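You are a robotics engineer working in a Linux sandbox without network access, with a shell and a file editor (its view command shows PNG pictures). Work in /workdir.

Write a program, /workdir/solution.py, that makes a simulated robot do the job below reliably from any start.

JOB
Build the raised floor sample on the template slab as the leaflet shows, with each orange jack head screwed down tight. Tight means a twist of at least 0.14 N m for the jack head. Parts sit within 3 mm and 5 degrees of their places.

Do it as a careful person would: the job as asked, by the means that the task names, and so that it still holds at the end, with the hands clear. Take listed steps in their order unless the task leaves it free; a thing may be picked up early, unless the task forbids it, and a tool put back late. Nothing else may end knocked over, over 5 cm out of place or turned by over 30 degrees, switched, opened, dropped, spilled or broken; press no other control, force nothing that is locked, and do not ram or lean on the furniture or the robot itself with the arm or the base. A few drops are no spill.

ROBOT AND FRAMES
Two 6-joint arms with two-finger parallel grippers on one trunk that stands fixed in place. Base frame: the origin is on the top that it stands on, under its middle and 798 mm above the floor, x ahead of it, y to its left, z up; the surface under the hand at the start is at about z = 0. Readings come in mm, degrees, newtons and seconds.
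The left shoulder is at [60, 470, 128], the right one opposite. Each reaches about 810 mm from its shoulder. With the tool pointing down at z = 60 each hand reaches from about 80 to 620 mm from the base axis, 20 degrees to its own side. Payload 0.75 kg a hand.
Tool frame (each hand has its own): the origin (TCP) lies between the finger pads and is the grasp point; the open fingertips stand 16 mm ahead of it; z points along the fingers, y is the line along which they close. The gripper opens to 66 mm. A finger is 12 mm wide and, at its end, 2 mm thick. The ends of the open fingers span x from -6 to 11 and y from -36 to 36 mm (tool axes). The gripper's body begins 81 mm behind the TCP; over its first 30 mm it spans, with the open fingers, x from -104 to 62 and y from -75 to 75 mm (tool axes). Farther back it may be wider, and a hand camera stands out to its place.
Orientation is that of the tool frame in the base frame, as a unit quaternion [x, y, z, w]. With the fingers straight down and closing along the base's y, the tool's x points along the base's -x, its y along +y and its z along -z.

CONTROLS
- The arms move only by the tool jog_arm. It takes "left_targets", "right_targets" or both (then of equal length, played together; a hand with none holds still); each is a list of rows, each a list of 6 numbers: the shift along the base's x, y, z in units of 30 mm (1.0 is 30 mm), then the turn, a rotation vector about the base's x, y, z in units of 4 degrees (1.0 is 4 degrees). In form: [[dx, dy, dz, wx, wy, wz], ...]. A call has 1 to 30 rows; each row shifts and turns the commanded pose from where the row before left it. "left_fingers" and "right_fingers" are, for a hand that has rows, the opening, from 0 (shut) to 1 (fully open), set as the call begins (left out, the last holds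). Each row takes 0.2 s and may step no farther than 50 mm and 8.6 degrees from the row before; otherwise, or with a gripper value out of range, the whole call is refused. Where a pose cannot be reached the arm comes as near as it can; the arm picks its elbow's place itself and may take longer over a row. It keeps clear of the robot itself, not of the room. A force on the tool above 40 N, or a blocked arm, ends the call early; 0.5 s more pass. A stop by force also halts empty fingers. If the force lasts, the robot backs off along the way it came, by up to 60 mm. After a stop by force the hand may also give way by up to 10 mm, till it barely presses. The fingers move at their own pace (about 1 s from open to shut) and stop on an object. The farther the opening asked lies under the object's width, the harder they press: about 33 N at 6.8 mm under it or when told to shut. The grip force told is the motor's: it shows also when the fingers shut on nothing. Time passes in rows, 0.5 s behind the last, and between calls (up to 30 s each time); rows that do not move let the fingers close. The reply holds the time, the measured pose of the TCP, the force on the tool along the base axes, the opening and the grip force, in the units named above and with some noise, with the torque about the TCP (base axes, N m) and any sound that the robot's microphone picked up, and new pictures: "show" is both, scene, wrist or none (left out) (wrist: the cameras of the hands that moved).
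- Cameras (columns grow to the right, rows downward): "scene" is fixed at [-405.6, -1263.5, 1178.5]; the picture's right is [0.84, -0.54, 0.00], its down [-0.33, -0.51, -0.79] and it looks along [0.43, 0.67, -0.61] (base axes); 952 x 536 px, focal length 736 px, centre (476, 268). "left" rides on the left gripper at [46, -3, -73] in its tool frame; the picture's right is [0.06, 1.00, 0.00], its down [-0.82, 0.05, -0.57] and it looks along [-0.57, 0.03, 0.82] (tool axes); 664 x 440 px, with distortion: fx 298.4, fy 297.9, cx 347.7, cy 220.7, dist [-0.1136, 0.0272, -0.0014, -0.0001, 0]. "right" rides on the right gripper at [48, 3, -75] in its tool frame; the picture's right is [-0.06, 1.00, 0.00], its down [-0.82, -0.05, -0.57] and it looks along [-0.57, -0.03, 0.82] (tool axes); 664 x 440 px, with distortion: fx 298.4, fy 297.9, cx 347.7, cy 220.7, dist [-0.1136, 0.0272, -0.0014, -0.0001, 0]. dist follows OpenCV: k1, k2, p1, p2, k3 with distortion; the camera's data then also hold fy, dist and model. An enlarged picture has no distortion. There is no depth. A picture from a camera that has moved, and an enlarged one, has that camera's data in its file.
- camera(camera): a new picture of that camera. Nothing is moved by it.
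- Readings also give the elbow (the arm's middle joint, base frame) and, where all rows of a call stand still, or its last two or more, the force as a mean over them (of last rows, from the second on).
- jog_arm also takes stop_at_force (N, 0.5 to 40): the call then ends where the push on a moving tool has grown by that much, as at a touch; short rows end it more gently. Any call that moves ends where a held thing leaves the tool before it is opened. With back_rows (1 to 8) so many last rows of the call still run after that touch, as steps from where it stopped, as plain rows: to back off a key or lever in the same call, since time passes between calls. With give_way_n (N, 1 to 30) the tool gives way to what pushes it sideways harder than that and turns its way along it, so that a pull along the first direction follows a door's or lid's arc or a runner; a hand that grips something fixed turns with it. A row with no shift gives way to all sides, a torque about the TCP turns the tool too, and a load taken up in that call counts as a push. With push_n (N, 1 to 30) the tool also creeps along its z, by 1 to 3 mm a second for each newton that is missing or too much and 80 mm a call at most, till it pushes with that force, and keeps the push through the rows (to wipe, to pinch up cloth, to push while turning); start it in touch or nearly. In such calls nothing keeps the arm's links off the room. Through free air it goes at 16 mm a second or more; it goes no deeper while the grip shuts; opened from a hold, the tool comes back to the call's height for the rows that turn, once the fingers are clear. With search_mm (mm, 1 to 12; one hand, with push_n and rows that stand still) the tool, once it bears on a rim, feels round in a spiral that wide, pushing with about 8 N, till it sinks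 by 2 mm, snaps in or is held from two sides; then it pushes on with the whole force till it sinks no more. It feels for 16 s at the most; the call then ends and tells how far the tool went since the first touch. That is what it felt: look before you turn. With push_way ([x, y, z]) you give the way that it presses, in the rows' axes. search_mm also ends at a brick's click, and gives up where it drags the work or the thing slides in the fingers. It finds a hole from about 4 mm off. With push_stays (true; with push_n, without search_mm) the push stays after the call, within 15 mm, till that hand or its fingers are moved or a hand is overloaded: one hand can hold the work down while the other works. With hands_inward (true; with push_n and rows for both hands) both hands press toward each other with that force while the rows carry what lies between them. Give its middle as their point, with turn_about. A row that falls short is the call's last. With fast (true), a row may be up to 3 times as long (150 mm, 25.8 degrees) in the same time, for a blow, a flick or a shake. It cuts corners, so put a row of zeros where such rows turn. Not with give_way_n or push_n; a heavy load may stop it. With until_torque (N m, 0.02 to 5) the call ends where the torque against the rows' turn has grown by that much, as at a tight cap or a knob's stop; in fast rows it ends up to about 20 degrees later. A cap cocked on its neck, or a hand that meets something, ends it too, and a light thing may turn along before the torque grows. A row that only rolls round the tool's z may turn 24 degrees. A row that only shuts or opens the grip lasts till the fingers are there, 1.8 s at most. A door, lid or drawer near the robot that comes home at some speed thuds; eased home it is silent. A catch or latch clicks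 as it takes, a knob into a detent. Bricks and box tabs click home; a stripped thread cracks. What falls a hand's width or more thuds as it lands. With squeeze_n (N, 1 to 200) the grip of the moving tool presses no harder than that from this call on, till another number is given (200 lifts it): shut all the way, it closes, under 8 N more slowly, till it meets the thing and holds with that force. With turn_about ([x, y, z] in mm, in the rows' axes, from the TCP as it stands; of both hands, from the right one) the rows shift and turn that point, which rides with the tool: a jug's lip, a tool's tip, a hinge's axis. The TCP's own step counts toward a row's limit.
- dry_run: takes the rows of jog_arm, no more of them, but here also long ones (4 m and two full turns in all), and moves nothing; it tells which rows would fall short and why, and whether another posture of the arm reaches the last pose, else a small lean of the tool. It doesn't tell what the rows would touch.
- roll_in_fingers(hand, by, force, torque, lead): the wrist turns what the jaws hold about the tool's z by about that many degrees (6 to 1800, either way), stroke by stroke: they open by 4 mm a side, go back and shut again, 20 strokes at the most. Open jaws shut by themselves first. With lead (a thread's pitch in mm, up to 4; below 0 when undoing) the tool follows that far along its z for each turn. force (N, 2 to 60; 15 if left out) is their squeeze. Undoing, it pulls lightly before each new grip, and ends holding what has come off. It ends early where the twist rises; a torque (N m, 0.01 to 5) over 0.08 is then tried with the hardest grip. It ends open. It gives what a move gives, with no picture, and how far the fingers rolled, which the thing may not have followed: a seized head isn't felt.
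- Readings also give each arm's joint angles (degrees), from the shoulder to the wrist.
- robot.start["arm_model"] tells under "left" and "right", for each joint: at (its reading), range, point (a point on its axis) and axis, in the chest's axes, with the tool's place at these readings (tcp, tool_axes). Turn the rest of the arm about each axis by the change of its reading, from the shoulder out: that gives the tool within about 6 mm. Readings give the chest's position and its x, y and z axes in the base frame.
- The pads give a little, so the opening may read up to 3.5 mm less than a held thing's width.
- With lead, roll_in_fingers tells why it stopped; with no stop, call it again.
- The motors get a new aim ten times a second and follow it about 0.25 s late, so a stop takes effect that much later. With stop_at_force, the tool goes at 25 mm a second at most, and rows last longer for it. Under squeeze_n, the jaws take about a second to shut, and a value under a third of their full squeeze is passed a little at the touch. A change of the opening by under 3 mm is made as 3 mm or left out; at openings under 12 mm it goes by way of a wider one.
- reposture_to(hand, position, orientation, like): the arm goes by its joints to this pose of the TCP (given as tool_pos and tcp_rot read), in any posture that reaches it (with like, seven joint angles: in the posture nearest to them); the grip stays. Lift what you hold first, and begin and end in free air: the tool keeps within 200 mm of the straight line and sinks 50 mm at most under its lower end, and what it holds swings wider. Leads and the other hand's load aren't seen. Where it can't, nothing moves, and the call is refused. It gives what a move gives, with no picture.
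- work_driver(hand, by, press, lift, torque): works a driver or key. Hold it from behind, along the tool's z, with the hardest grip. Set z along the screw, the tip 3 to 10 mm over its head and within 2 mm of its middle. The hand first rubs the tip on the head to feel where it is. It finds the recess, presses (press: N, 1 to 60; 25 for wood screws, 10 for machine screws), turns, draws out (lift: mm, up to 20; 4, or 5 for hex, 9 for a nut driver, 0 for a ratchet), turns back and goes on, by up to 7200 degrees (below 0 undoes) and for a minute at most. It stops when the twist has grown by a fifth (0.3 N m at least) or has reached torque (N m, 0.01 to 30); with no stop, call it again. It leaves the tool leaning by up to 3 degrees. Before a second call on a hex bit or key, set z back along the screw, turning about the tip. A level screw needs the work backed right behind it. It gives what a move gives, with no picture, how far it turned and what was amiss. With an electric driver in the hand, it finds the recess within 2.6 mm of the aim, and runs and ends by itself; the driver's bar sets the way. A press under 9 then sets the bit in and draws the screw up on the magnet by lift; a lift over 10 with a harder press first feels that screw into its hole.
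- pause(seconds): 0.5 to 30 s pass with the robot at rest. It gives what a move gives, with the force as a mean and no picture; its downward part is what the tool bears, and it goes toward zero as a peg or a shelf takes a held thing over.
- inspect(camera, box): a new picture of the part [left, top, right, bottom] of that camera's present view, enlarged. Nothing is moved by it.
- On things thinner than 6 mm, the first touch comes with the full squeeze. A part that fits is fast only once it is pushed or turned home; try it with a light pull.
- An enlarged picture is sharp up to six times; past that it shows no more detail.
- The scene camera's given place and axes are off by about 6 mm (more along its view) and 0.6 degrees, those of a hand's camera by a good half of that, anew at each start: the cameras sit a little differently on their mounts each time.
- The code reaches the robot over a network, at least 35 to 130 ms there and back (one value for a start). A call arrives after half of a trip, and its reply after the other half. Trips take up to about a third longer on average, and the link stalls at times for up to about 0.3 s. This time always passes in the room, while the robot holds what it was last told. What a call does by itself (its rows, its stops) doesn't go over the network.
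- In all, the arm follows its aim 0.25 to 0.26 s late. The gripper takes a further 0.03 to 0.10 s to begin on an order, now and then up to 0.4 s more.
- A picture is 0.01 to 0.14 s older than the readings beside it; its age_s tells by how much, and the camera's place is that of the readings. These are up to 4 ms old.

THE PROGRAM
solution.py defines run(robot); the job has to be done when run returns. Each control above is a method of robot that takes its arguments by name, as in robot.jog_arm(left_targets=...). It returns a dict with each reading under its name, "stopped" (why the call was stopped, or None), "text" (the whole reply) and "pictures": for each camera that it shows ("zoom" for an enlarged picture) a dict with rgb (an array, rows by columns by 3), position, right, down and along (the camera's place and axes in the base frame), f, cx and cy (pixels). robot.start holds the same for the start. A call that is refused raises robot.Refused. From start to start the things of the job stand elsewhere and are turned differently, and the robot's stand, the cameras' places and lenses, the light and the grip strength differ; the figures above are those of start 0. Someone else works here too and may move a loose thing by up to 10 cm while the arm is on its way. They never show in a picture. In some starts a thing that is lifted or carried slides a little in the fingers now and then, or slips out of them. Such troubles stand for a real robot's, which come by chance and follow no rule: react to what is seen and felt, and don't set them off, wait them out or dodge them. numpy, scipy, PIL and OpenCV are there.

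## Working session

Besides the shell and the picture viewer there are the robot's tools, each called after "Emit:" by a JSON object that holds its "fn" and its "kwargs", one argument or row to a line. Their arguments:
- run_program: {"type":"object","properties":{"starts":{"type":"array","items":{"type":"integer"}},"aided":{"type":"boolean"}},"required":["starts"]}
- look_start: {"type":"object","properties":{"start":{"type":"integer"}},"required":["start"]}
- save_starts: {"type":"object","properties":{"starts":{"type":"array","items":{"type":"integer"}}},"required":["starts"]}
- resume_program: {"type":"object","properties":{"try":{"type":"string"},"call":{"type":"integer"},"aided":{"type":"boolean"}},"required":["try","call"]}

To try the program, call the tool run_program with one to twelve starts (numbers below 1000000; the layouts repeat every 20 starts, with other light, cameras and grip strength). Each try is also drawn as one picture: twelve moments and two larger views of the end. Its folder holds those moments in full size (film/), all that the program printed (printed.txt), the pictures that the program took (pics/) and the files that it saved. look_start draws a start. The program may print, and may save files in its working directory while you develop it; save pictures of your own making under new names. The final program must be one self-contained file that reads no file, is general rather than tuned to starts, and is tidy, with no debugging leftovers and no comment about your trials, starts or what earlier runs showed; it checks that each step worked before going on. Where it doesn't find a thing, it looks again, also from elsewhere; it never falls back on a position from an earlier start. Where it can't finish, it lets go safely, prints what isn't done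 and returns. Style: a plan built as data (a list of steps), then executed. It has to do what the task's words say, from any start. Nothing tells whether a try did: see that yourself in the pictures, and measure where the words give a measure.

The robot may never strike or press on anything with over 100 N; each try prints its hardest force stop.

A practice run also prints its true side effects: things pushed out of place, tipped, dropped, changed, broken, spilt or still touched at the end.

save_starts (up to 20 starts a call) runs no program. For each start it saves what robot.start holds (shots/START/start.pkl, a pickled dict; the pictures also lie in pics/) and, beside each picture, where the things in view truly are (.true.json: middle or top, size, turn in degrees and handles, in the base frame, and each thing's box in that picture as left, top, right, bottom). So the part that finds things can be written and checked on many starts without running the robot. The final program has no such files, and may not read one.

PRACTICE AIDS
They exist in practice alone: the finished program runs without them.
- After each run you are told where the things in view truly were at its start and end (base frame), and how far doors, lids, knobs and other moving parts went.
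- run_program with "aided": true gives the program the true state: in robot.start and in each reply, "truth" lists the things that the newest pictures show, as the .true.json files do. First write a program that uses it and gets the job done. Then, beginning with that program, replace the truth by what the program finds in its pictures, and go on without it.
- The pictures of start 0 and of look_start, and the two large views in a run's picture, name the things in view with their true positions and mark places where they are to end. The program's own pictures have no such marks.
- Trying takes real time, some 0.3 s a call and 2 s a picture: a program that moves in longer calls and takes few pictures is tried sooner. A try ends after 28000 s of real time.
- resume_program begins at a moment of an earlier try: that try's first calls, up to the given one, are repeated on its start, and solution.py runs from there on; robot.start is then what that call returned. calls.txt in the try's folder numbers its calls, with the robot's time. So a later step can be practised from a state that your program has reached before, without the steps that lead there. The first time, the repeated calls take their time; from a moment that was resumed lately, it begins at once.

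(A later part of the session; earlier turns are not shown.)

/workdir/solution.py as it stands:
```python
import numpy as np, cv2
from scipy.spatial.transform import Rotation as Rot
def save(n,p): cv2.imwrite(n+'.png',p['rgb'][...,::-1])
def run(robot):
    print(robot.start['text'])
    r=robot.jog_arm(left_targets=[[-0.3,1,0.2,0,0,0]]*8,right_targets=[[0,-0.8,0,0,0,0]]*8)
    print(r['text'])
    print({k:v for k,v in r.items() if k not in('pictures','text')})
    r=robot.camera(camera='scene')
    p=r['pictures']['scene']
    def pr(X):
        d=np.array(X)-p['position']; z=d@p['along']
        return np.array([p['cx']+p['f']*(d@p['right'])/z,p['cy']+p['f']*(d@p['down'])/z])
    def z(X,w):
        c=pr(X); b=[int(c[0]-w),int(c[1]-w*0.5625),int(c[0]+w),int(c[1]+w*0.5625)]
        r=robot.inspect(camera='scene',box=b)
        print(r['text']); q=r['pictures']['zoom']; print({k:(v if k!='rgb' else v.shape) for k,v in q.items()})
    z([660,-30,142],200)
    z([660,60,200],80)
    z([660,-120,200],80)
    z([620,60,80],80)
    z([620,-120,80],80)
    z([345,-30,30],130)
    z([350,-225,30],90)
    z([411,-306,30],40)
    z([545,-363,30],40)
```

View /workdir/runs/002_start1/pics/003_zoom.png

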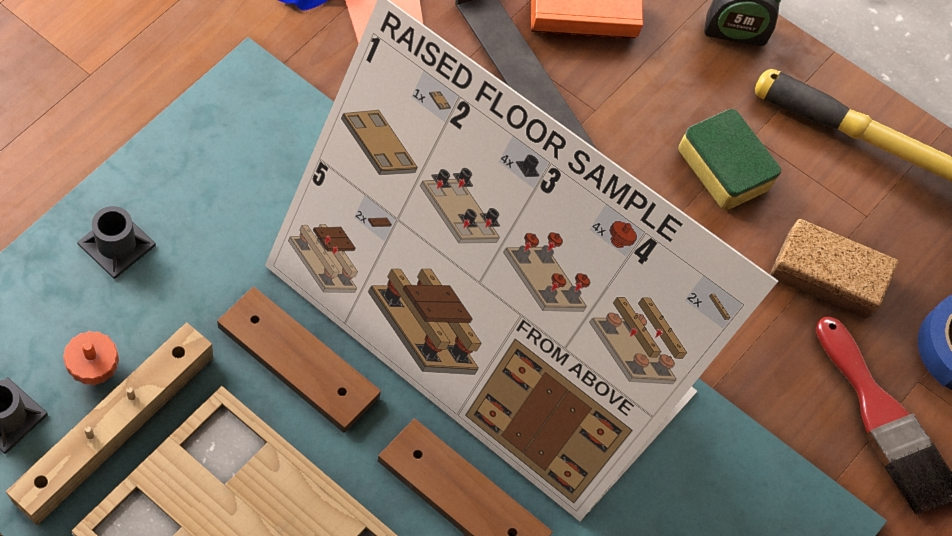

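```bash
cd /workdir; python3 -c "
import cv2,numpy as np
ims=[cv2.imread(f'runs/002_start1/pics/{s:03d}_zoom.png') for s in range(4,12)]
cv2.imwrite('v/m1.png',np.vstack([np.hstack(ims[i:i+2]) for i in (0,2)]))
cv2.imwrite('v/m2.png',np.vstack([np.hstack(ims[i:i+2]) for i in (4,6)]))
"
```

```text
(no output)
```

View /workdir/v/m1.png

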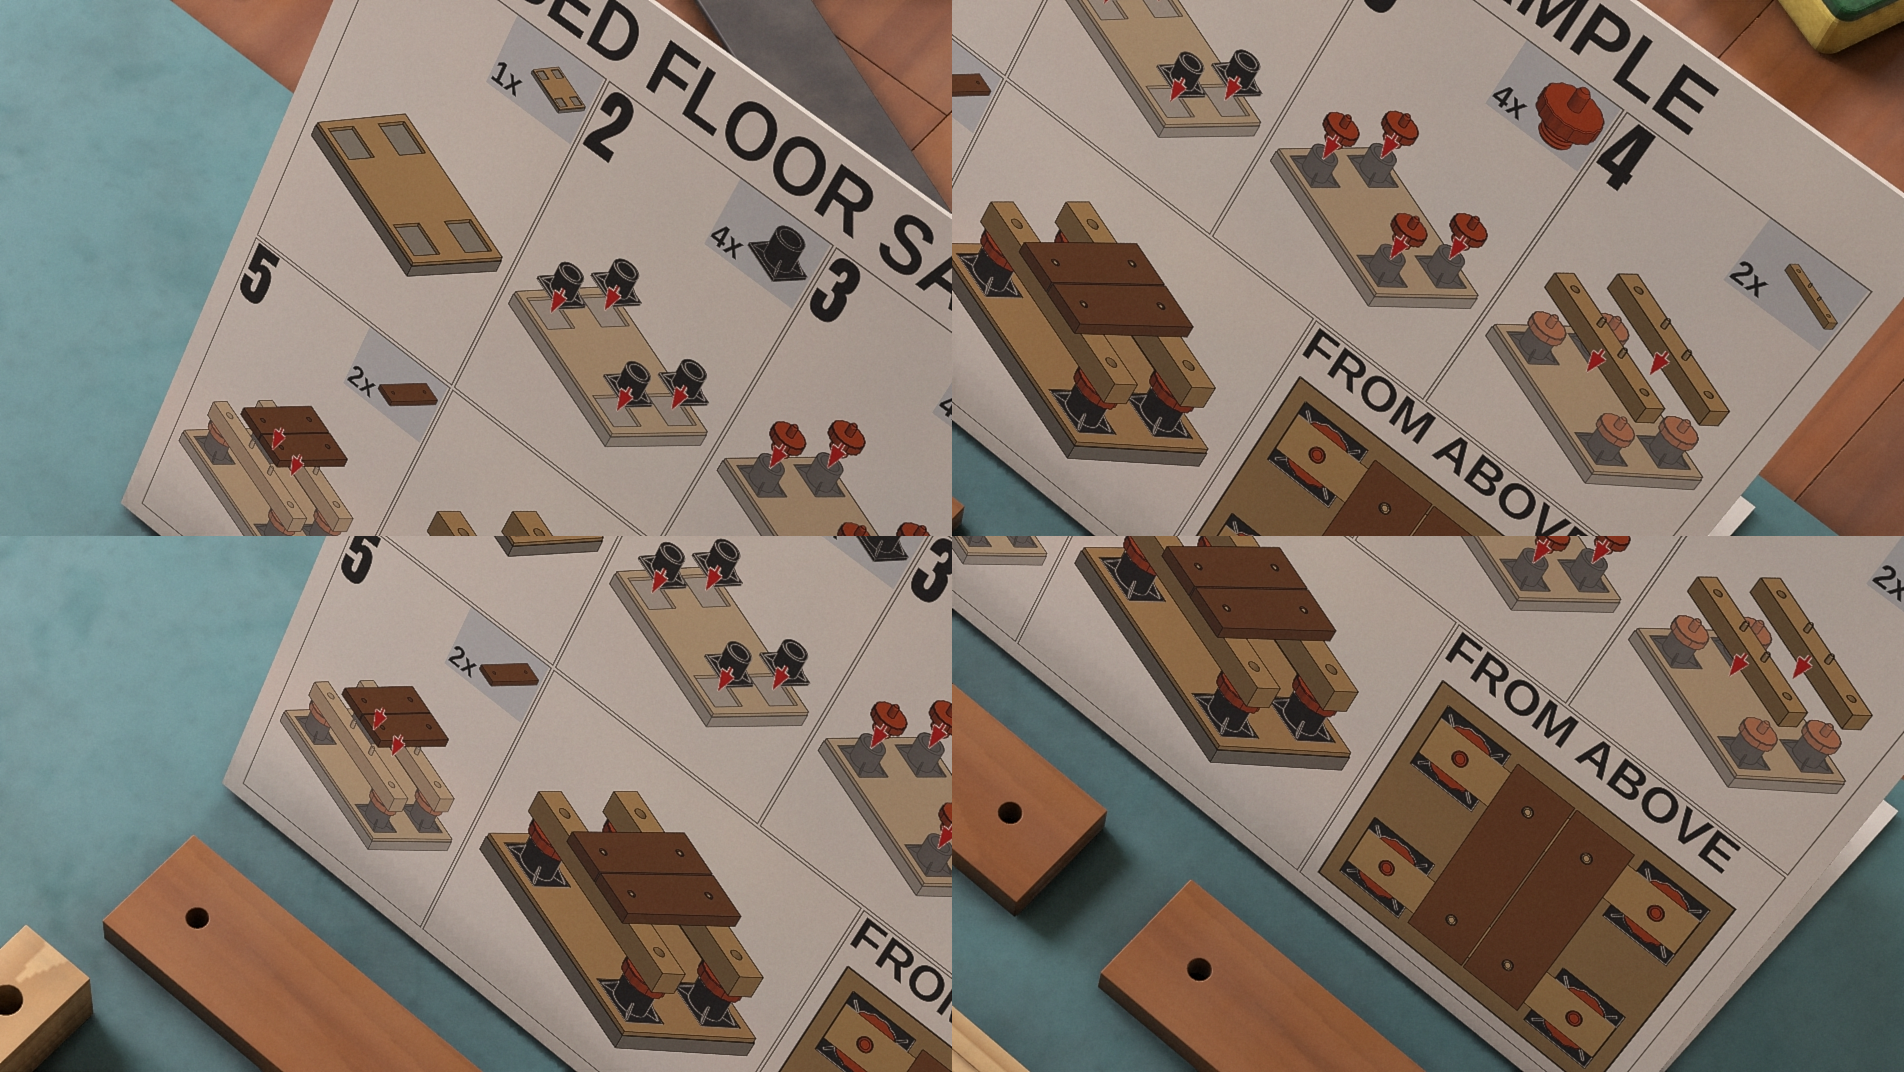

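View /workdir/v/m2.png

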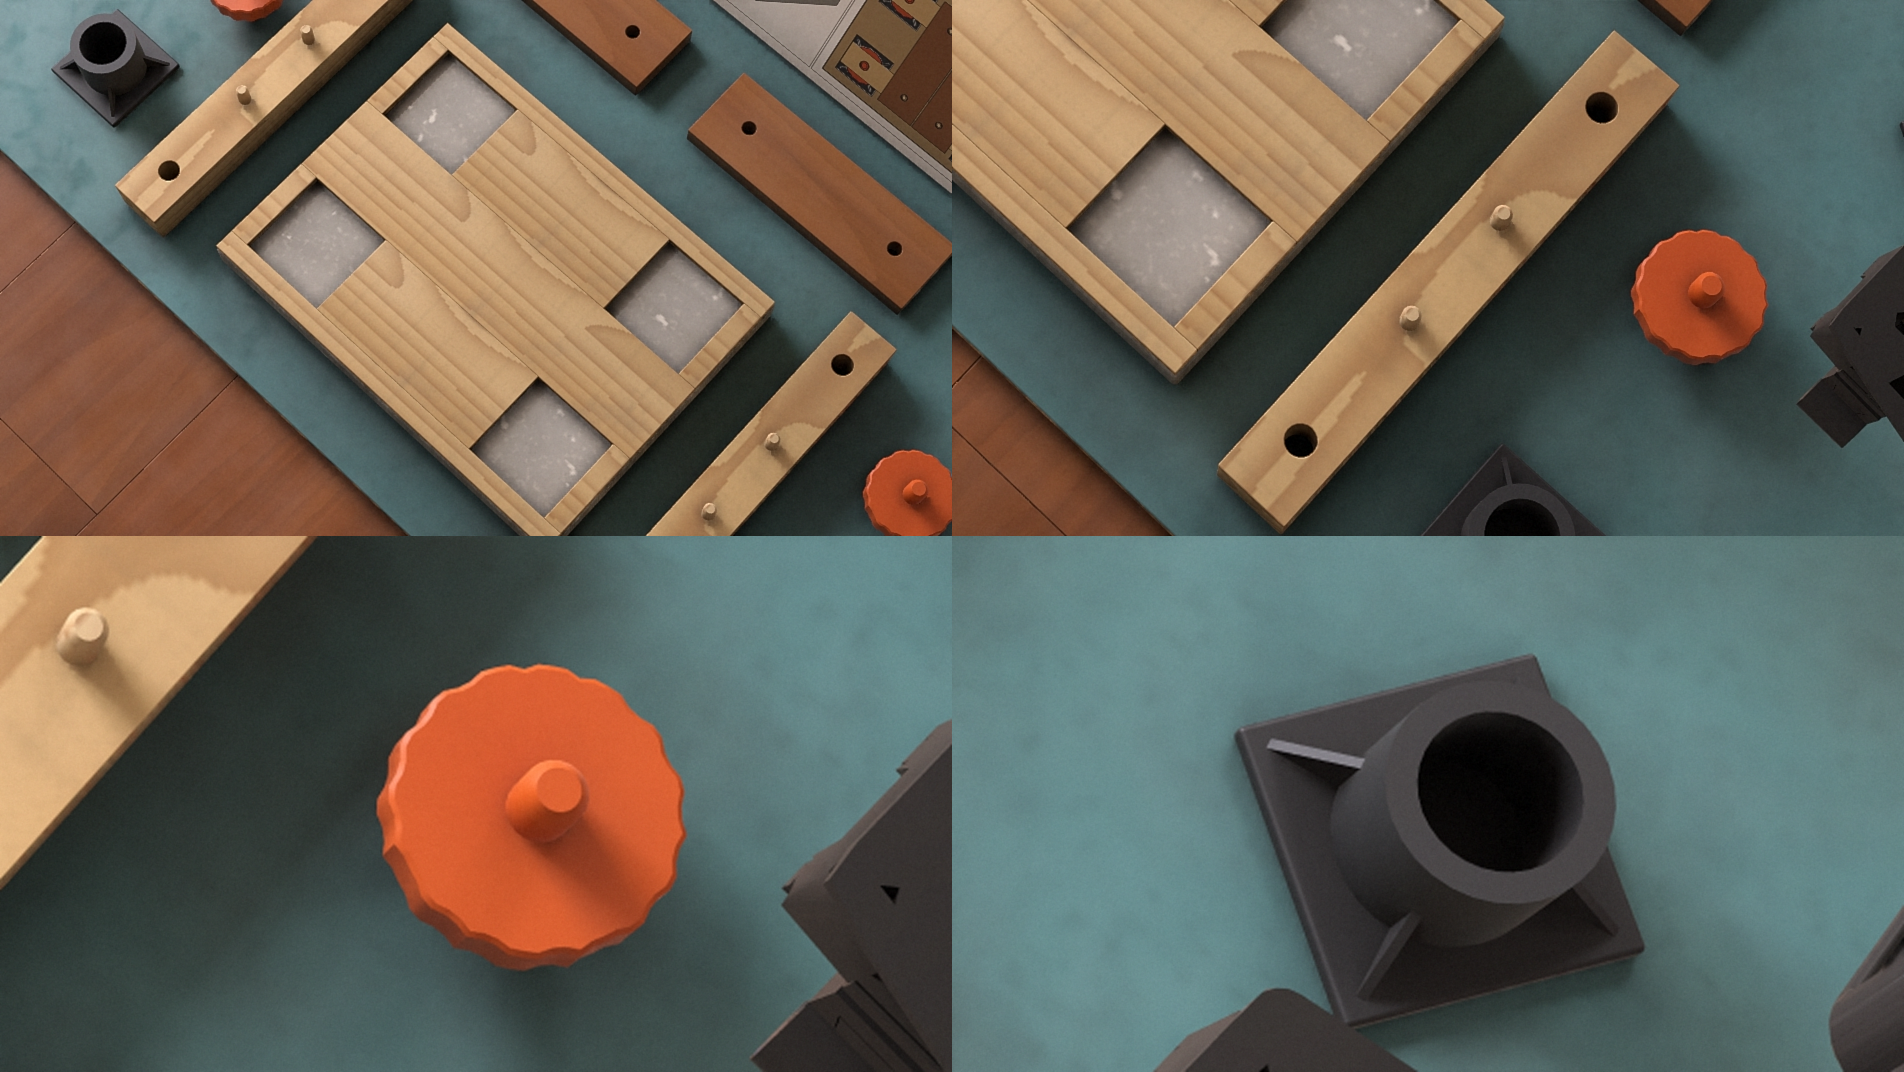

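```bash
cd /workdir
cat > probe_lib.py <<'E'
import numpy as np, cv2, pickle, time
from scipy.spatial.transform import Rotation as Rot
LOG=[]
def slim(r):
    return {k:v for k,v in r.items() if k not in('pictures','text','arm_model')}
class Rig:
    def __init__(s,robot):
        s.robot=robot; s.r=robot.start; s.n=0
        s.cmd={h:s.pose(h) for h in('left','right')}
    def pose(s,h): return np.array(s.r[h+'_tool_pos']),Rot.from_quat(s.r[h+'_tcp_rot'])
    def call(s,name,**k):
        r=getattr(s.robot,name)(**k); s.n+=1
        if 'left_tool_pos' in r: s.r=r
        LOG.append((s.n,name,k,slim(r),{c:{a:b for a,b in p.items() if a!='rgb'} for c,p in r.get('pictures',{}).items()}))
        return r
    def go(s,h,p,R=None,step=30,hold=0,**k):
        p0,R0=s.cmd[h]; R=R0 if R is None else R; p=np.array(p,float)
        d=p-p0; w=np.degrees((R*R0.inv()).as_rotvec())
        n=int(max(1,np.ceil(np.linalg.norm(d)/step),np.ceil(np.linalg.norm(w)/8)))
        rows=[list(map(float,np.r_[d/n/30,w/n/4]))]*n+[[0]*6]*hold
        while rows:
            r=s.call('jog_arm',**{h+'_targets':rows[:30]},**k); rows=rows[30:]
        s.cmd[h]=(p,R)
        q,Q=s.pose(h)
        print(s.n,h,'cmd',p.round(1),'err',(q-p).round(1),np.degrees((Q*R.inv()).as_rotvec()).round(1),'F',r[h+'_wrist_force'],'w',r[h+'_grip_width'],r['stopped'])
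        return r
    def zoom(s,p,X,w):
        d=np.array(X)-p['position']; z=d@p['along']
        c=np.array([p['cx']+p['f']*(d@p['right'])/z,p['cy']+p['f']*(d@p['down'])/z])
        c=np.clip(c,[w,w*.5625],[952-w,536-w*.5625])
        return s.call('inspect',camera='scene',box=[int(c[0]-w),int(c[1]-w*0.5625),int(c[0]+w),int(c[1]+w*0.5625)])
    def dump(s): pickle.dump(LOG,open('log.pkl','wb'))
def down(yaw=0,lean=0,side=0):
    return Rot.from_euler('z',yaw,degrees=True)*Rot.from_euler('y',-lean,degrees=True)*Rot.from_euler('x',side,degrees=True)*Rot.from_quat([0,1,0,0])
E
cat probe_lib.py > solution.py; cat >> solution.py <<'E'
def run(robot):
    g=Rig(robot); t0=time.time()
    sc=robot.start['pictures']['scene']
    g.go('left',[250,420,280],down())
    g.go('right',[250,-330,300],down())
    for X in ([459,-486,25],[493,-314,35],[309,-379,29],[345,-30,35],[350,-225,31]):
        g.zoom(sc,X,79)
    rng=np.random.default_rng(0)
    for h,sg in(('right',-1),('left',1)):
        for i in range(22):
            p=[rng.uniform(200,330),-30+sg*rng.uniform(20,170),rng.uniform(130,260)]
            yaw=np.degrees(np.arctan2(-30-p[1],400-p[0]))+rng.uniform(-25,25)
            g.go(h,p,down(yaw,rng.uniform(-25,5),rng.uniform(-8,8)),hold=1)
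            g.call('inspect',camera=h,box=[0,0,664,440])
        p,R=g.cmd[h]
        for d in ([1,0,0],)*4+([-1,0,0],)*4+([0,1,0],)*4+([0,-1,0],)*4+([0,0,1],)*4+([0,0,-1],)*4:
            p=p+d; g.go(h,p,hold=1)
            if h=='right': g.call('inspect',camera=h,box=[0,0,664,440])
        g.go(h,[250,sg*400,280],down())
    print('wall',time.time()-t0)
    g.dump()
E
```

```text
(no output)
```

Emit:
{"fn": "run_program", "kwargs": {
  "starts": [0]
}}

```text
start 0: the program ran to its end; ended at 140 s after 169 calls; force stops 0; side effects: none; picture: runs/003_start0/film.png
truly, at the start (base frame, mm): jack foot middle [501.0, 271.0, 29.0], turned -16.0 degrees; jack foot middle [371.0, -293.0, 29.0], turned 107.0 degrees; jack foot middle [328.0, 334.0, 29.0], turned 144.0 degrees; jack foot middle [309.0, -379.0, 29.0], turned 102.0 degrees; pine batten middle [350.0, -225.0, 31.0], turned 0.0 degrees; drilled floorboard middle [530.0, -140.0, 17.0], turned 0.0 degrees; pine batten middle [306.0, 175.0, 31.0], turned 168.0 degrees; drilled floorboard middle [530.0, 80.0, 17.0], turned 0.0 degrees; jack head middle [425.0, 424.0, 26.0], turned 64.0 degrees; jack head middle [459.0, -486.0, 25.0], turned 178.0 degrees; jack head middle [310.0, 476.0, 26.0], turned 69.0 degrees; jack head middle [493.0, -314.0, 35.0], turned 106.0 degrees; template slab middle [345.0, -30.0, 22.0], turned -90.0 degrees; teal work board middle [495.0, -30.0, 5.0], turned -90.0 degrees; leaflet middle [684.0, -30.0, 142.0], turned -90.0 degrees
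truly, at the end (base frame, mm): jack foot middle [501.0, 271.0, 29.0], turned -16.0 degrees; jack foot middle [371.0, -293.0, 29.0], turned 107.0 degrees; jack foot middle [328.0, 334.0, 29.0], turned 144.0 degrees; jack foot middle [309.0, -379.0, 29.0], turned 102.0 degrees; pine batten middle [350.0, -225.0, 31.0], turned 0.0 degrees; drilled floorboard middle [530.0, -140.0, 17.0], turned 0.0 degrees; pine batten middle [306.0, 175.0, 31.0], turned 168.0 degrees; drilled floorboard middle [530.0, 80.0, 17.0], turned 0.0 degrees; jack head middle [425.0, 424.0, 26.0], turned 64.0 degrees; jack head middle [459.0, -486.0, 25.0], turned 178.0 degrees; jack head middle [310.0, 476.0, 26.0], turned 69.0 degrees; jack head middle [493.0, -314.0, 35.0], turned 106.0 degrees
5 -45.6] [ 1.4  4.2 13.5] F [0.3, -0.7, -2.6] w 66.0 None
147 left cmd [295.1 108.4 233.9] err [-48.5  15.7 -44.1] [ 1.4  4.1 13.5] F [0.1, 0.3, -0.9] w 66.0 None
148 left cmd [296.1 108.4 233.9] err [-49.3  16.  -42.1] [ 1.5  4.  13.5] F [-1.5, 1.1, -1.4] w 66.0 None
149 left cmd [295.1 108.4 233.9] err [-48.3  16.1 -41.8] [ 1.5  4.  13.5] F [0.1, 0.1, -2.3] w 66.0 None
150 left cmd [294.1 108.4 233.9] err [-47.3  16.  -41.6] [ 1.5  4.  13.5] F [0.4, 0.0, -0.2] w 66.0 None
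151 left cmd [293.1 108.4 233.9] err [-46.3  16.  -41.6] [ 1.5  4.  13.5] F [0.9, -2.3, 0.6] w 66.0 None
152 left cmd [292.1 108.4 233.9] err [-46.3  15.4 -41.3] [ 1.5  3.9 13.5] F [2.0, -2.7, 0.0] w 66.0 None
153 left cmd [292.1 109.4 233.9] err [-46.5  14.6 -41.5] [ 1.5  3.9 13.5] F [3.8, -5.1, 1.1] w 66.0 None
154 left cmd [292.1 110.4 233.9] err [-46.8  14.3 -42.2] [ 1.6  4.  13.5] F [1.3, -3.7, 2.6] w 66.0 None
155 left cmd [292.1 111.4 233.9] err [-47.3  14.  -41.6] [ 1.6  4.  13.5] F [2.3, -3.8, 1.3] w 66.0 None
156 left cmd [292.1 112.4 233.9] err [-47.8  14.1 -41.8] [ 1.6  4.  13.5] F [2.5, -4.2, 1.3] w 66.0 None
157 left cmd [292.1 111.4 233.9] err [-47.8  15.2 -41.7] [ 1.6  4.  13.5] F [2.0, -2.2, 0.9] w 66.0 None
158 left cmd [292.1 110.4 233.9] err [-47.8  16.2 -41.6] [ 1.6  4.  13.5] F [1.4, -2.1, -0.2] w 66.0 None
159 left cmd [292.1 109.4 233.9] err [-47.8  17.2 -41.5] [ 1.5  3.9 13.6] F [-0.1, 1.0, -1.1] w 66.0 None
160 left cmd [292.1 108.4 233.9] err [-47.7  18.1 -41.3] [ 1.5  3.9 13.6] F [0.1, 0.7, -1.2] w 66.0 None
161 left cmd [292.1 108.4 234.9] err [-47.5  17.3 -41. ] [ 1.3  3.7 13.5] F [-0.8, 0.8, -2.6] w 66.0 None
162 left cmd [292.1 108.4 235.9] err [-47.4  17.  -40.2] [ 1.2  3.8 13.5] F [-1.0, 2.1, -2.1] w 66.0 None
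163 left cmd [292.1 108.4 236.9] err [-47.7  17.2 -41. ] [ 1.4  3.8 13.5] F [-1.6, 1.3, -0.5] w 66.0 None
164 left cmd [292.1 108.4 237.9] err [-47.7  17.2 -41.8] [ 1.4  3.8 13.5] F [-0.8, 1.6, -2.7] w 66.0 None
165 left cmd [292.1 108.4 236.9] err [-47.6  17.2 -40.5] [ 1.4  3.8 13.5] F [-0.3, 0.1, -1.1] w 66.0 None
166 left cmd [292.1 108.4 235.9] err [-47.8  17.  -39.4] [ 1.4  3.8 13.5] F [1.3, -0.4, 0.5] w 66.0 None
167 left cmd [292.1 108.4 234.9] err [-47.6  16.7 -38.4] [ 1.2  3.8 13.5] F [1.5, 0.1, 1.0] w 66.0 None
168 left cmd [292.1 108.4 233.9] err [-47.3  16.2 -37.3] [ 1.   3.7 13.5] F [0.4, -3.0, 0.9] w 66.0 None
169 left cmd [250. 400. 280.] err [-46.   13.7 -32.6] [-3.   0.6 13.3] F [0.9, -0.1, 1.6] w 66.0 None
wall 184.1816680431366
```

```bash
cd /workdir; ls runs; ls runs/*start0 
```

```text
002_start1
003_start0
calls.txt
film
film.png
log.pkl
pics
printed.txt
solution.py
```

```bash
cd /workdir; cut -c1-150 runs/003_start0/printed.txt | sed -n '1,40p;49,62p'; python3 -c "
import cv2,numpy as np
ims=[cv2.imread(f'runs/003_start0/pics/{s:03d}_zoom.png') for s in range(3,7)]
ims=[i[118:418,276:676] for i in ims[:3]]
cv2.imwrite('v/m1.png',cv2.resize(np.hstack(ims),None,fx=1.5,fy=1.5))
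"
```

```text
1 left cmd [250. 420. 280.] err [ 2.8 -0.2  7.1] [-0.8 -0.5  0.1] F [2.1, -0.8, 1.0] w 66.0 None
2 right cmd [ 250. -330.  300.] err [1.9 1.5 2.7] [ 0.3  0.1 -0.1] F [2.0, 2.1, 1.5] w 66.0 None
8 right cmd [282.8 -90.5 135.3] err [-1.7 -4.8 -1. ] [-0.5  0.   0. ] F [-2.3, -3.4, -0.9] w 66.0 None
10 right cmd [ 278.9 -159.4  200.7] err [ 1.2  0.4 -4.5] [-0.2  1.4 -0.4] F [1.8, 4.2, 0.8] w 66.0 None
12 right cmd [311.5 -55.  224.9] err [ 1.1 -2.5 -0.5] [-0.2 -0.2 -0.2] F [-3.2, -5.1, -2.1] w 66.0 None
14 right cmd [ 239.  -113.4  133.7] err [ 1.3 -1.4 -5.2] [-0.9  0.2 -0.2] F [2.3, 4.9, -0.4] w 66.0 None
16 right cmd [ 280.  -107.6  259.6] err [-0.9 -1.4  0.4] [-0.   0.8 -0.2] F [-2.0, -3.8, -2.1] w 66.0 None
18 right cmd [ 289.5 -108.3  147.6] err [ 1.  -2.3  3.9] [0.5 0.6 0.1] F [1.2, 0.2, 1.7] w 66.0 None
20 right cmd [ 263.2 -183.4  251.4] err [ 2.2  1.4 -3.5] [-0.   0.8  0.3] F [2.3, 4.2, 1.8] w 66.0 None
22 right cmd [ 277.3 -100.7  180.9] err [ 0.  -3.2  0.5] [-0.2  0.4 -0.6] F [-2.2, -3.5, -1.5] w 66.0 None
24 right cmd [ 210.9 -174.9  232.3] err [ 0.5  0.4 -1.4] [-0.4  0.6  0.1] F [1.9, 3.8, 0.8] w 66.0 None
26 right cmd [243.7 -72.5 188.5] err [-1.2 -2.2  1.1] [ 0.2 -0.  -0.4] F [-1.8, -4.9, -2.2] w 66.0 None
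28 right cmd [252.6 -79.8 141.8] err [ 0.1 -1.6 -6.8] [-1.1  0.6 -0.1] F [3.3, 5.4, 0.2] w 66.0 None
30 right cmd [ 225.9 -191.3  177.5] err [-1.6 -0.2 -0.7] [-0.3  1.  -0.2] F [2.3, 2.6, 0.3] w 66.0 None
32 right cmd [ 257.2 -193.2  195. ] err [-3.2 -1.7  1.3] [ 0.4  0.7 -0.4] F [-2.3, -2.7, -1.5] w 66.0 None
34 right cmd [ 323.4 -119.   228.5] err [-0.8 -2.7  0.8] [ 0.3  0.9 -0.7] F [-3.5, -2.8, -3.0] w 66.0 None
36 right cmd [ 253.9 -160.2  222.4] err [ 1.3  1.6 -5.3] [-0.4  1.2 -0.7] F [3.4, 5.1, 0.0] w 66.0 None
38 right cmd [ 320.6 -195.2  131.9] err [-1.4 -1.4 -3.3] [-0.9  1.7  0. ] F [3.6, 2.6, 0.4] w 66.0 None
40 right cmd [ 219.3 -195.9  245.7] err [-0.1 -0.  -4. ] [-0.7  1.1 -0.1] F [0.3, 1.4, -1.5] w 66.0 None
42 right cmd [ 304.2 -188.5  164.6] err [-3.2 -3.2  1.9] [-0.1  0.8 -0.4] F [-2.7, -2.8, -0.7] w 66.0 None
44 right cmd [ 205.3 -159.8  209.9] err [-0.8 -1.1 -3.8] [-0.8  0.9 -0. ] F [-0.4, -0.4, -1.9] w 66.0 None
46 right cmd [ 298.5 -126.9  250.8] err [-2.8 -0.7  0.7] [0.3 0.7 0.1] F [-1.7, -3.7, -2.2] w 66.0 None
48 right cmd [ 244.8 -114.5  255.6] err [ 0.8 -1.9  2. ] [-0.1  0.1 -0.4] F [-3.0, -4.3, -2.4] w 66.0 None
50 right cmd [315.5 -83.9 146.2] err [-2.6 -1.4  3.5] [ 0.3  0.2 -0.1] F [0.1, 0.2, 2.2] w 66.0 None
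52 right cmd [316.5 -83.9 146.2] err [-2.8 -2.1  1.5] [ 0.2  0.3 -0.3] F [-0.2, -1.7, 0.0] w 66.0 None
54 right cmd [317.5 -83.9 146.2] err [-3.1 -2.4  1.4] [ 0.2  0.3 -0.3] F [-1.9, -1.6, 0.0] w 66.0 None
56 right cmd [318.5 -83.9 146.2] err [-3.3 -2.5 -0.1] [ 0.   0.4 -0.3] F [-3.9, -3.5, -1.6] w 66.0 None
58 right cmd [319.5 -83.9 146.2] err [-3.8 -2.9  0.2] [ 0.   0.4 -0.3] F [-2.6, -3.2, -1.8] w 66.0 None
60 right cmd [318.5 -83.9 146.2] err [-2.7 -2.8  0.2] [ 0.   0.4 -0.3] F [-2.9, -4.1, -1.6] w 66.0 None
62 right cmd [317.5 -83.9 146.2] err [-1.6 -2.8  0.2] [ 0.   0.4 -0.3] F [-1.9, -1.4, -0.9] w 66.0 None
64 right cmd [316.5 -83.9 146.2] err [-0.6 -2.8  0.2] [ 0.   0.4 -0.3] F [0.8, 0.5, 0.3] w 66.0 None
66 right cmd [315.5 -83.9 146.2] err [ 0.3 -2.8  0.1] [ 0.   0.4 -0.3] F [-0.3, 0.8, 1.3] w 66.0 None
68 right cmd [315.5 -82.9 146.2] err [ 0.2 -3.8  0. ] [ 0.   0.4 -0.3] F [-1.5, -2.1, -0.4] w 66.0 None
70 right cmd [315.5 -81.9 146.2] err [-0.8 -4.   0. ] [ 0.   0.4 -0.4] F [-2.1, -4.9, -1.2] w 66.0 None
72 right cmd [315.5 -80.9 146.2] err [-0.8 -4.8  0.1] [ 0.   0.4 -0.4] F [-2.1, -3.9, -2.0] w 66.0 None
74 right cmd [315.5 -79.9 146.2] err [ 0.2 -5.   0.7] [ 0.   0.2 -0.4] F [-2.9, -3.7, -1.5] w 66.0 None
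76 right cmd [315.5 -80.9 146.2] err [ 0.2 -3.9  0.7] [ 0.   0.2 -0.4] F [-0.7, -0.9, 0.2] w 66.0 None
78 right cmd [315.5 -81.9 146.2] err [ 0.1 -2.9  0.6] [ 0.   0.2 -0.4] F [0.7, 1.1, 0.5] w 66.0 None
80 right cmd [315.5 -82.9 146.2] err [ 0.  -1.9  0.4] [ 0.   0.4 -0.4] F [0.0, 1.6, 1.0] w 66.0 None
82 right cmd [315.5 -83.9 146.2] err [-0.9 -1.9 -2. ] [-0.1  0.6 -0.4] F [1.0, 2.2, 1.8] w 66.0 None
100 right cmd [ 250. -400.  280.] err [0.1 1.4 3.6] [0.6 0.  0.1] F [1.3, 1.0, 1.5] w 66.0 None
101 left cmd [305.3  74.1 167.5] err [-1.4  3.1  2.4] [-0.5  0.9  0.4] F [-2.3, 3.8, -0.7] w 66.0 None
103 left cmd [324.7  45.4 201.8] err [0.2 2.5 1.2] [-0.3  0.6  0. ] F [-1.2, -0.3, -0.6] w 66.0 None
105 left cmd [252.8 126.5 135.6] err [ 1.5  0.5 -2.5] [0.2 0.9 0.3] F [2.7, -4.0, -0.7] w 66.0 None
107 left cmd [201.3  44.8 140.2] err [0.2 3.3 2.2] [-0.2 -0.3  0.1] F [-2.7, 4.1, -0.2] w 66.0 None
109 left cmd [322.7   9.  242.4] err [-47.6  14.9 -38.5] [ 1.7  0.7 14. ] F [-2.3, 3.7, -2.2] w 66.0 None
111 left cmd [263.6 136.5 230.8] err [-46.   15.1 -39.9] [ 1.4 -0.8 14.3] F [3.1, -4.0, 0.8] w 66.0 None
113 left cmd [314.6  66.6 174.8] err [-49.5  18.9 -36.8] [ 2.5  1.5 13.4] F [-2.2, 2.9, 0.7] w 66.0 None
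115 left cmd [314.4 111.9 216.8] err [-46.1  15.5 -41.7] [-1.8  2.8 13.8] F [3.3, -4.4, 0.4] w 66.0 None
117 left cmd [311.9  27.1 148.4] err [-48.3  20.5 -39.2] [-0.1  2.8 13.5] F [-1.6, 3.9, 0.0] w 66.0 None
119 left cmd [251.4 126.5 203. ] err [-44.4  13.9 -41.1] [ 2.7 -0.5 14.5] F [2.4, -4.1, 0.2] w 66.0 None
121 left cmd [268.    3.3 257.7] err [-44.7  15.8 -38.8] [ 3.7 -1.  13.8] F [-3.7, 6.1, -2.2] w 66.0 None
123 left cmd [327.2  78.5 171.6] err [-48.4  15.7 -45.3] [ 2.5  3.1 13.7] F [3.1, -5.2, 0.8] w 66.0 None
125 left cmd [275.1  80.3 255.1] err [-47.3  15.5 -47. ] [ 1.2  1.3 13.7] F [0.1, -0.5, -1.4] w 66.0 None
```

View /workdir/v/m1.png

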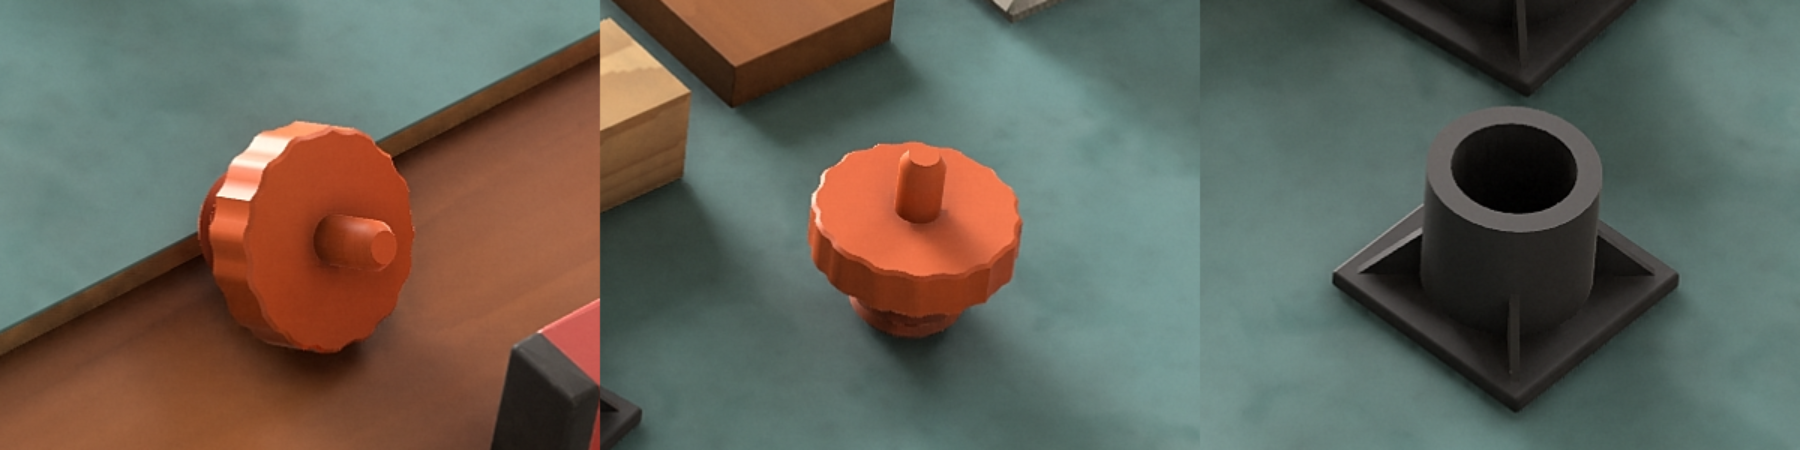

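```bash
cd /workdir; python3 -c "
import cv2,numpy as np,pickle
L=pickle.load(open('runs/003_start0/log.pkl','rb'))
print(L[8][4]); print({k:v for k,v in L[108][3].items() if 'right' not in k})
ims=[cv2.imread(f'runs/003_start0/pics/{s:03d}_zoom.png') for s in (9,11,17,25,104,112)]
print(ims[0].shape)
cv2.imwrite('v/m1.png',np.vstack([np.hstack(ims[i:i+3]) for i in (0,3)]))
"
```

```text
{'zoom': {'position': array([ 234.5, -102.3,  209.6]), 'right': array([0.0072, 0.9945, 0.1044]), 'down': array([ 0.8279, -0.0645,  0.5572]), 'along': array([ 0.5608,  0.0824, -0.8238]), 'f': 262.8, 'cx': 346.8, 'cy': 219.4, 'age_s': 0.095}}
{'stopped': None, 'time_s': 83.5, 'left_tool_pos': [275.1, 23.9, 203.9], 'left_tcp_rot': [0.294, 0.946, 0.037, -0.127], 'left_wrist_force': [-2.3, 3.7, -2.2], 'left_torque': [-0.07, -0.02, 0.05], 'left_grip_width': 66.0, 'left_gripper_force': 0.0, 'left_joint angles': [61.4, 48.0, 0.0, 20.0, 8.7, 125.2, 31.0], 'left_elbow': [185.9, 239.0, 285.0], 'left hand out of reach, approached as far as the arm can': 'row 4 (row 4: joint 5 at its end (1 is at the shoulder); short by 10.0 mm and 2.0 degrees)', "left joints allow a turn about the tool's z of": [200.0, -140.0], 'chest position': [0.1, 0.1, 128.0], 'chest axes': [[1.0, 0.0, 0.0], [0.0, 1.0, 0.0], [0.0, 0.0, 1.0]]}[ WARN:0@0.009] global loadsave.cpp:275 findDecoder imread_('runs/003_start0/pics/009_zoom.png'): can't open/read file: check file path/integrity
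[ WARN:0@0.009] global loadsave.cpp:275 findDecoder imread_('runs/003_start0/pics/011_zoom.png'): can't open/read file: check file path/integrity
[ WARN:0@0.018] global loadsave.cpp:275 findDecoder imread_('runs/003_start0/pics/025_zoom.png'): can't open/read file: check file path/integrity
[ WARN:0@0.018] global loadsave.cpp:275 findDecoder imread_('runs/003_start0/pics/104_zoom.png'): can't open/read file: check file path/integrity
[ WARN:0@0.018] global loadsave.cpp:275 findDecoder imread_('runs/003_start0/pics/112_zoom.png'): can't open/read file: check file path/integrity
Traceback (most recent call last):
  File "<string>", line 6, in <module>
    print(ims[0].shape)
          ^^^^^^^^^^^^
AttributeError: 'NoneType' object has no attribute 'shape'
```

View /workdir/v/m1.png

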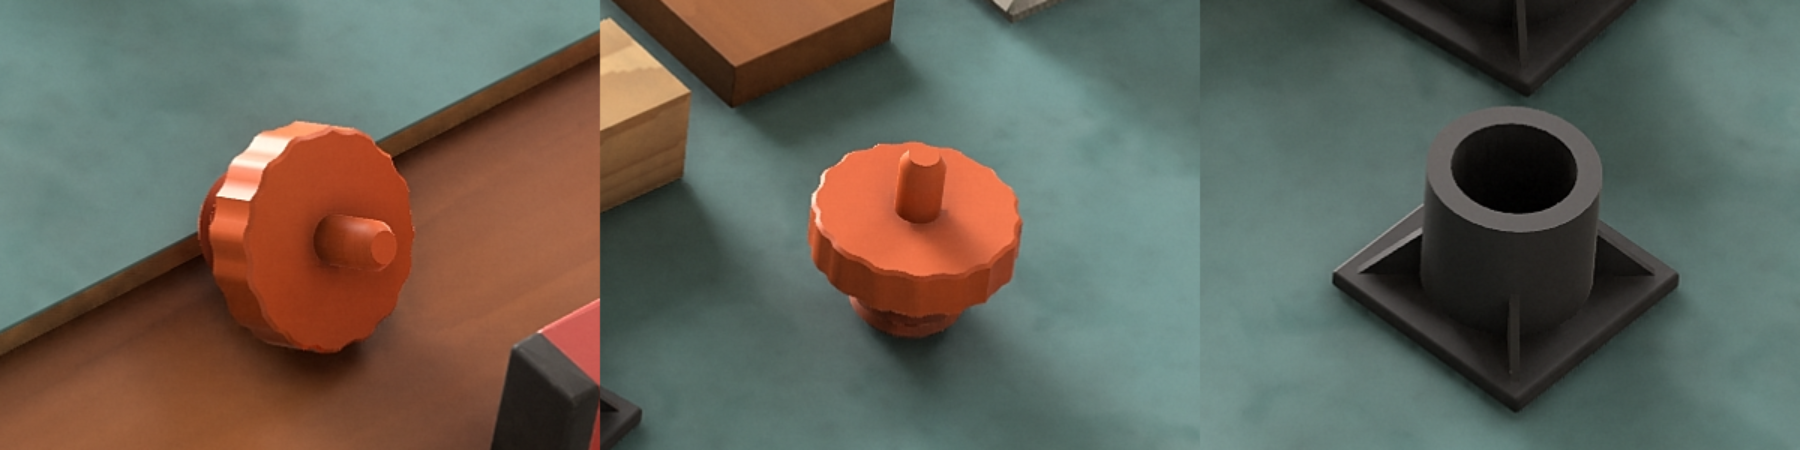

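```bash
cd /workdir; ls runs/003_start0/pics | grep png | tr '\n' ' '; df -h /workdir /tmp | cat
```

```text
000_left.png 000_right.png 000_scene.png 003_zoom.png 004_zoom.png 005_zoom.png 006_zoom.png 008_zoom.png 010_zoom.png 013_zoom.png 015_zoom.png 017_zoom.png 020_zoom.png 022_zoom.png 024_zoom.png 027_zoom.png 029_zoom.png 031_zoom.png 033_zoom.png 036_zoom.png 038_zoom.png 040_zoom.png 042_zoom.png 045_zoom.png 047_zoom.png 049_zoom.png 052_zoom.png 054_zoom.png 056_zoom.png 058_zoom.png 061_zoom.png 063_zoom.png 065_zoom.png 067_zoom.png 069_zoom.png 072_zoom.png 074_zoom.png 076_zoom.png 078_zoom.png 080_zoom.png 083_zoom.png 085_zoom.png 087_zoom.png 089_zoom.png 091_zoom.png 094_zoom.png 096_zoom.png 098_zoom.png 100_zoom.png 102_zoom.png 105_zoom.png 107_zoom.png 109_zoom.png 111_zoom.png 115_zoom.png 117_zoom.png 120_zoom.png 122_zoom.png 124_zoom.png 126_zoom.png 129_zoom.png 131_zoom.png 133_zoom.png 136_zoom.png 138_zoom.png 140_zoom.png 143_zoom.png 145_zoom.png 147_zoom.png 150_zoom.png 152_zoom.png 154_zoom.png 156_zoom.png 159_zoom.png 161_zoom.png 163_zoom.png Filesystem      Size  Used Avail Use% Mounted on
/dev/vda        252G  1.5G   80G   2% /
/dev/vda        252G  1.5G   80G   2% /
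```

```bash
cd /workdir; cat > dv.py <<'E'
import cv2,numpy as np,pickle,glob,json
def load(run):
    L=pickle.load(open(run+'/log.pkl','rb'))
    fs=sorted(f for f in glob.glob(run+'/pics/*.png') if not f.split('/')[-1].startswith('000'))
    js=[json.load(open(f[:-4]+'.json')) for f in fs]
    out=[];last=None;used=set()
    for n,name,k,r,pics in L:
        if 'left_tool_pos' in r: last=r
        for c,p in pics.items():
            for i,(f,j) in enumerate(zip(fs,js)):
                if i not in used and f.endswith(c+'.png') and np.allclose(j['position'],p['position']) and abs(j['cx']-p['cx'])<.01 and abs(j.get('age_s',0)-p.get('age_s',0))<1e-6:
                    used.add(i);p=dict(p);p['rgb']=cv2.imread(f)[...,::-1].copy();p['n']=n;p['cam']=k.get('camera',c);p['read']=last;p['file']=f;out.append(p);break
    return L,out
def mont(ims,cols,path,scale=1):
    h=max(i.shape[0] for i in ims);w=max(i.shape[1] for i in ims)
    ims=[np.pad(i,((0,h-i.shape[0]),(0,w-i.shape[1]),(0,0))) for i in ims]
    while len(ims)%cols: ims.append(np.zeros_like(ims[0]))
    m=np.vstack([np.hstack(ims[i:i+cols]) for i in range(0,len(ims),cols)])
    if scale!=1: m=cv2.resize(m,None,fx=scale,fy=scale,interpolation=cv2.INTER_AREA if scale<1 else cv2.INTER_CUBIC)
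    cv2.imwrite(path,m[...,::-1])
E
python3 -c "
from dv import *
L,P=load('runs/003_start0');print(len(P),P[6]['rgb'].shape)
mont([P[i]['rgb'] for i in (5,6,9,13,52,57)],3,'v/m1.png')
"
```

```text
73 (441, 664, 3)
```

View /workdir/v/m1.png

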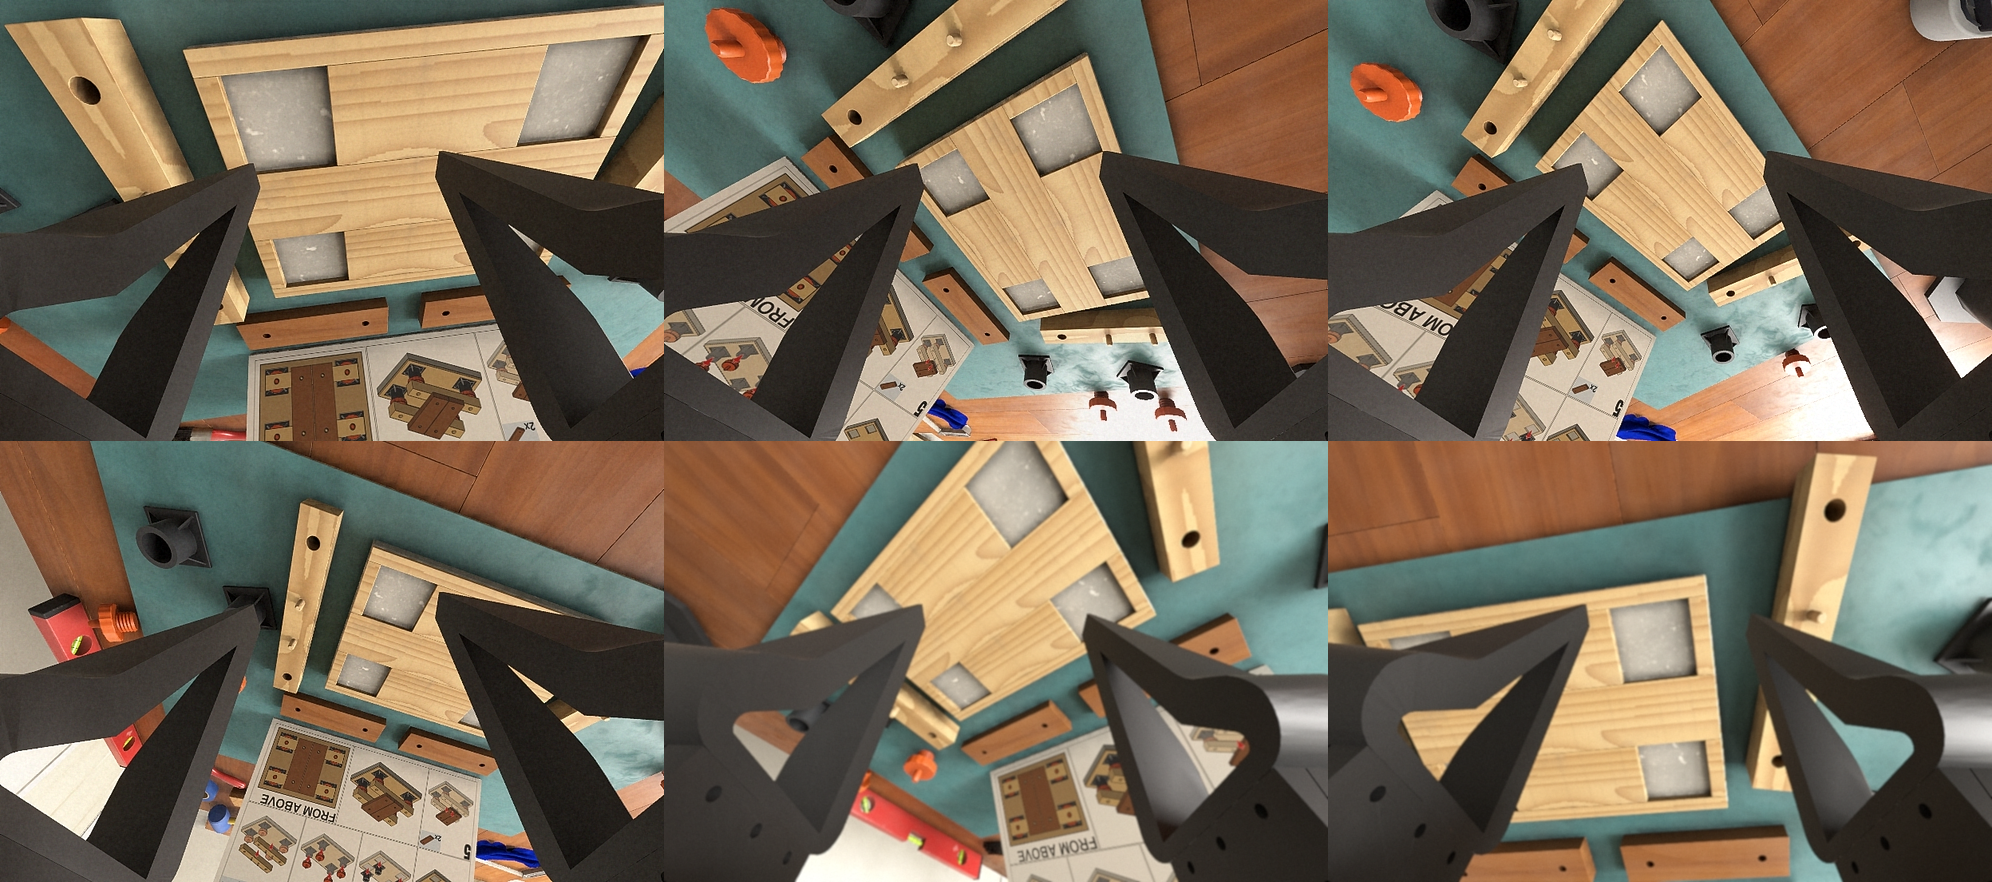

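```bash
cd /workdir; cat > t1.py <<'E'
import json,numpy as np
def cam(f): return {k:np.array(v) for k,v in json.load(open(f)).items()}
def bp(c,uv,z):
    d=c['along']+c['right']*(uv[0]-c['cx'])/c['f']+c['down']*(uv[1]-c['cy'])/c['f']
    return (c['position']+d*(z-c['position'][2])/d[2])[:2]
c=cam('runs/002_start1/pics/008_zoom.json')
for n,ps in dict(slab=[(447,23),(774,302),(217,245)],p1=[(448,52),(518,109),(453,175),(383,117)],p2=[(318,178),(386,239),(317,308),(248,245)],p3=[(670,240),(744,305),(680,373),(604,309)],p4=[(539,378),(613,444),(547,518),(470,449)]).items():
    q=np.array([bp(c,p,35) for p in ps]);print(n,q.round(1).tolist(),q.mean(0).round(1))
print('board',[bp(c,p,24).round(1) for p in [(749,128),(894,248),(741,73),(687,131),(901,305)]])
c=cam('runs/002_start1/pics/009_zoom.json')
print('batten',[bp(c,(p[0]-952,p[1]),39).round(1) for p in [(1615,31),(1679,85),(1283,527),(1218,467),(1601,107),(1300,440),(1585,107),(1617,107)]])
print('dowel',[bp(c,(p[0]-952,p[1]),54).round(1) for p in [(1504,211),(1412,312)]])
E
python3 t1.py; python3 -c "
from dv import *
L,P=load('runs/003_start0')
i=P[13]['rgb'][140:230,70:170]
mont([cv2.resize(i,None,fx=6,fy=6,interpolation=cv2.INTER_CUBIC),cv2.resize(P[6]['rgb'][0:100,30:140],None,fx=5.4,fy=5.4,interpolation=cv2.INTER_CUBIC)],2,'v/m1.png')
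"
```

```text
slab [[450.3, 97.6], [451.9, -176.7], [245.7, 96.2]] [382.7   5.7]
p1 [[436.2, 83.0], [438.0, 23.7], [378.0, 22.6], [376.0, 81.7]] [407.   52.8]
p2 [[319.1, 82.3], [319.5, 23.4], [259.3, 22.8], [258.8, 82.4]] [289.2  52.7]
p3 [[438.4, -104.1], [438.0, -164.7], [379.6, -164.7], [378.0, -104.5]] [ 408.5 -134.5]
p4 [[319.5, -105.2], [320.0, -164.6], [261.0, -166.2], [259.9, -105.0]] [ 290.1 -135.3]
board [array([532.1, -88.7]), array([ 533. , -206.9]), array([557.4, -60. ]), array([503.7, -61.4]), array([ 507.4, -233.5])]
batten [array([ 478.2, -215.2]), array([ 478.4, -249.9]), array([ 230.8, -251.3]), array([ 230.4, -216.6]), array([ 448.8, -232.2]), array([ 260.8, -233.2]), array([ 444.2, -227.4]), array([ 453.4, -237.1])]
dowel [array([ 383.6, -232.5]), array([ 327.1, -232.6])]
```

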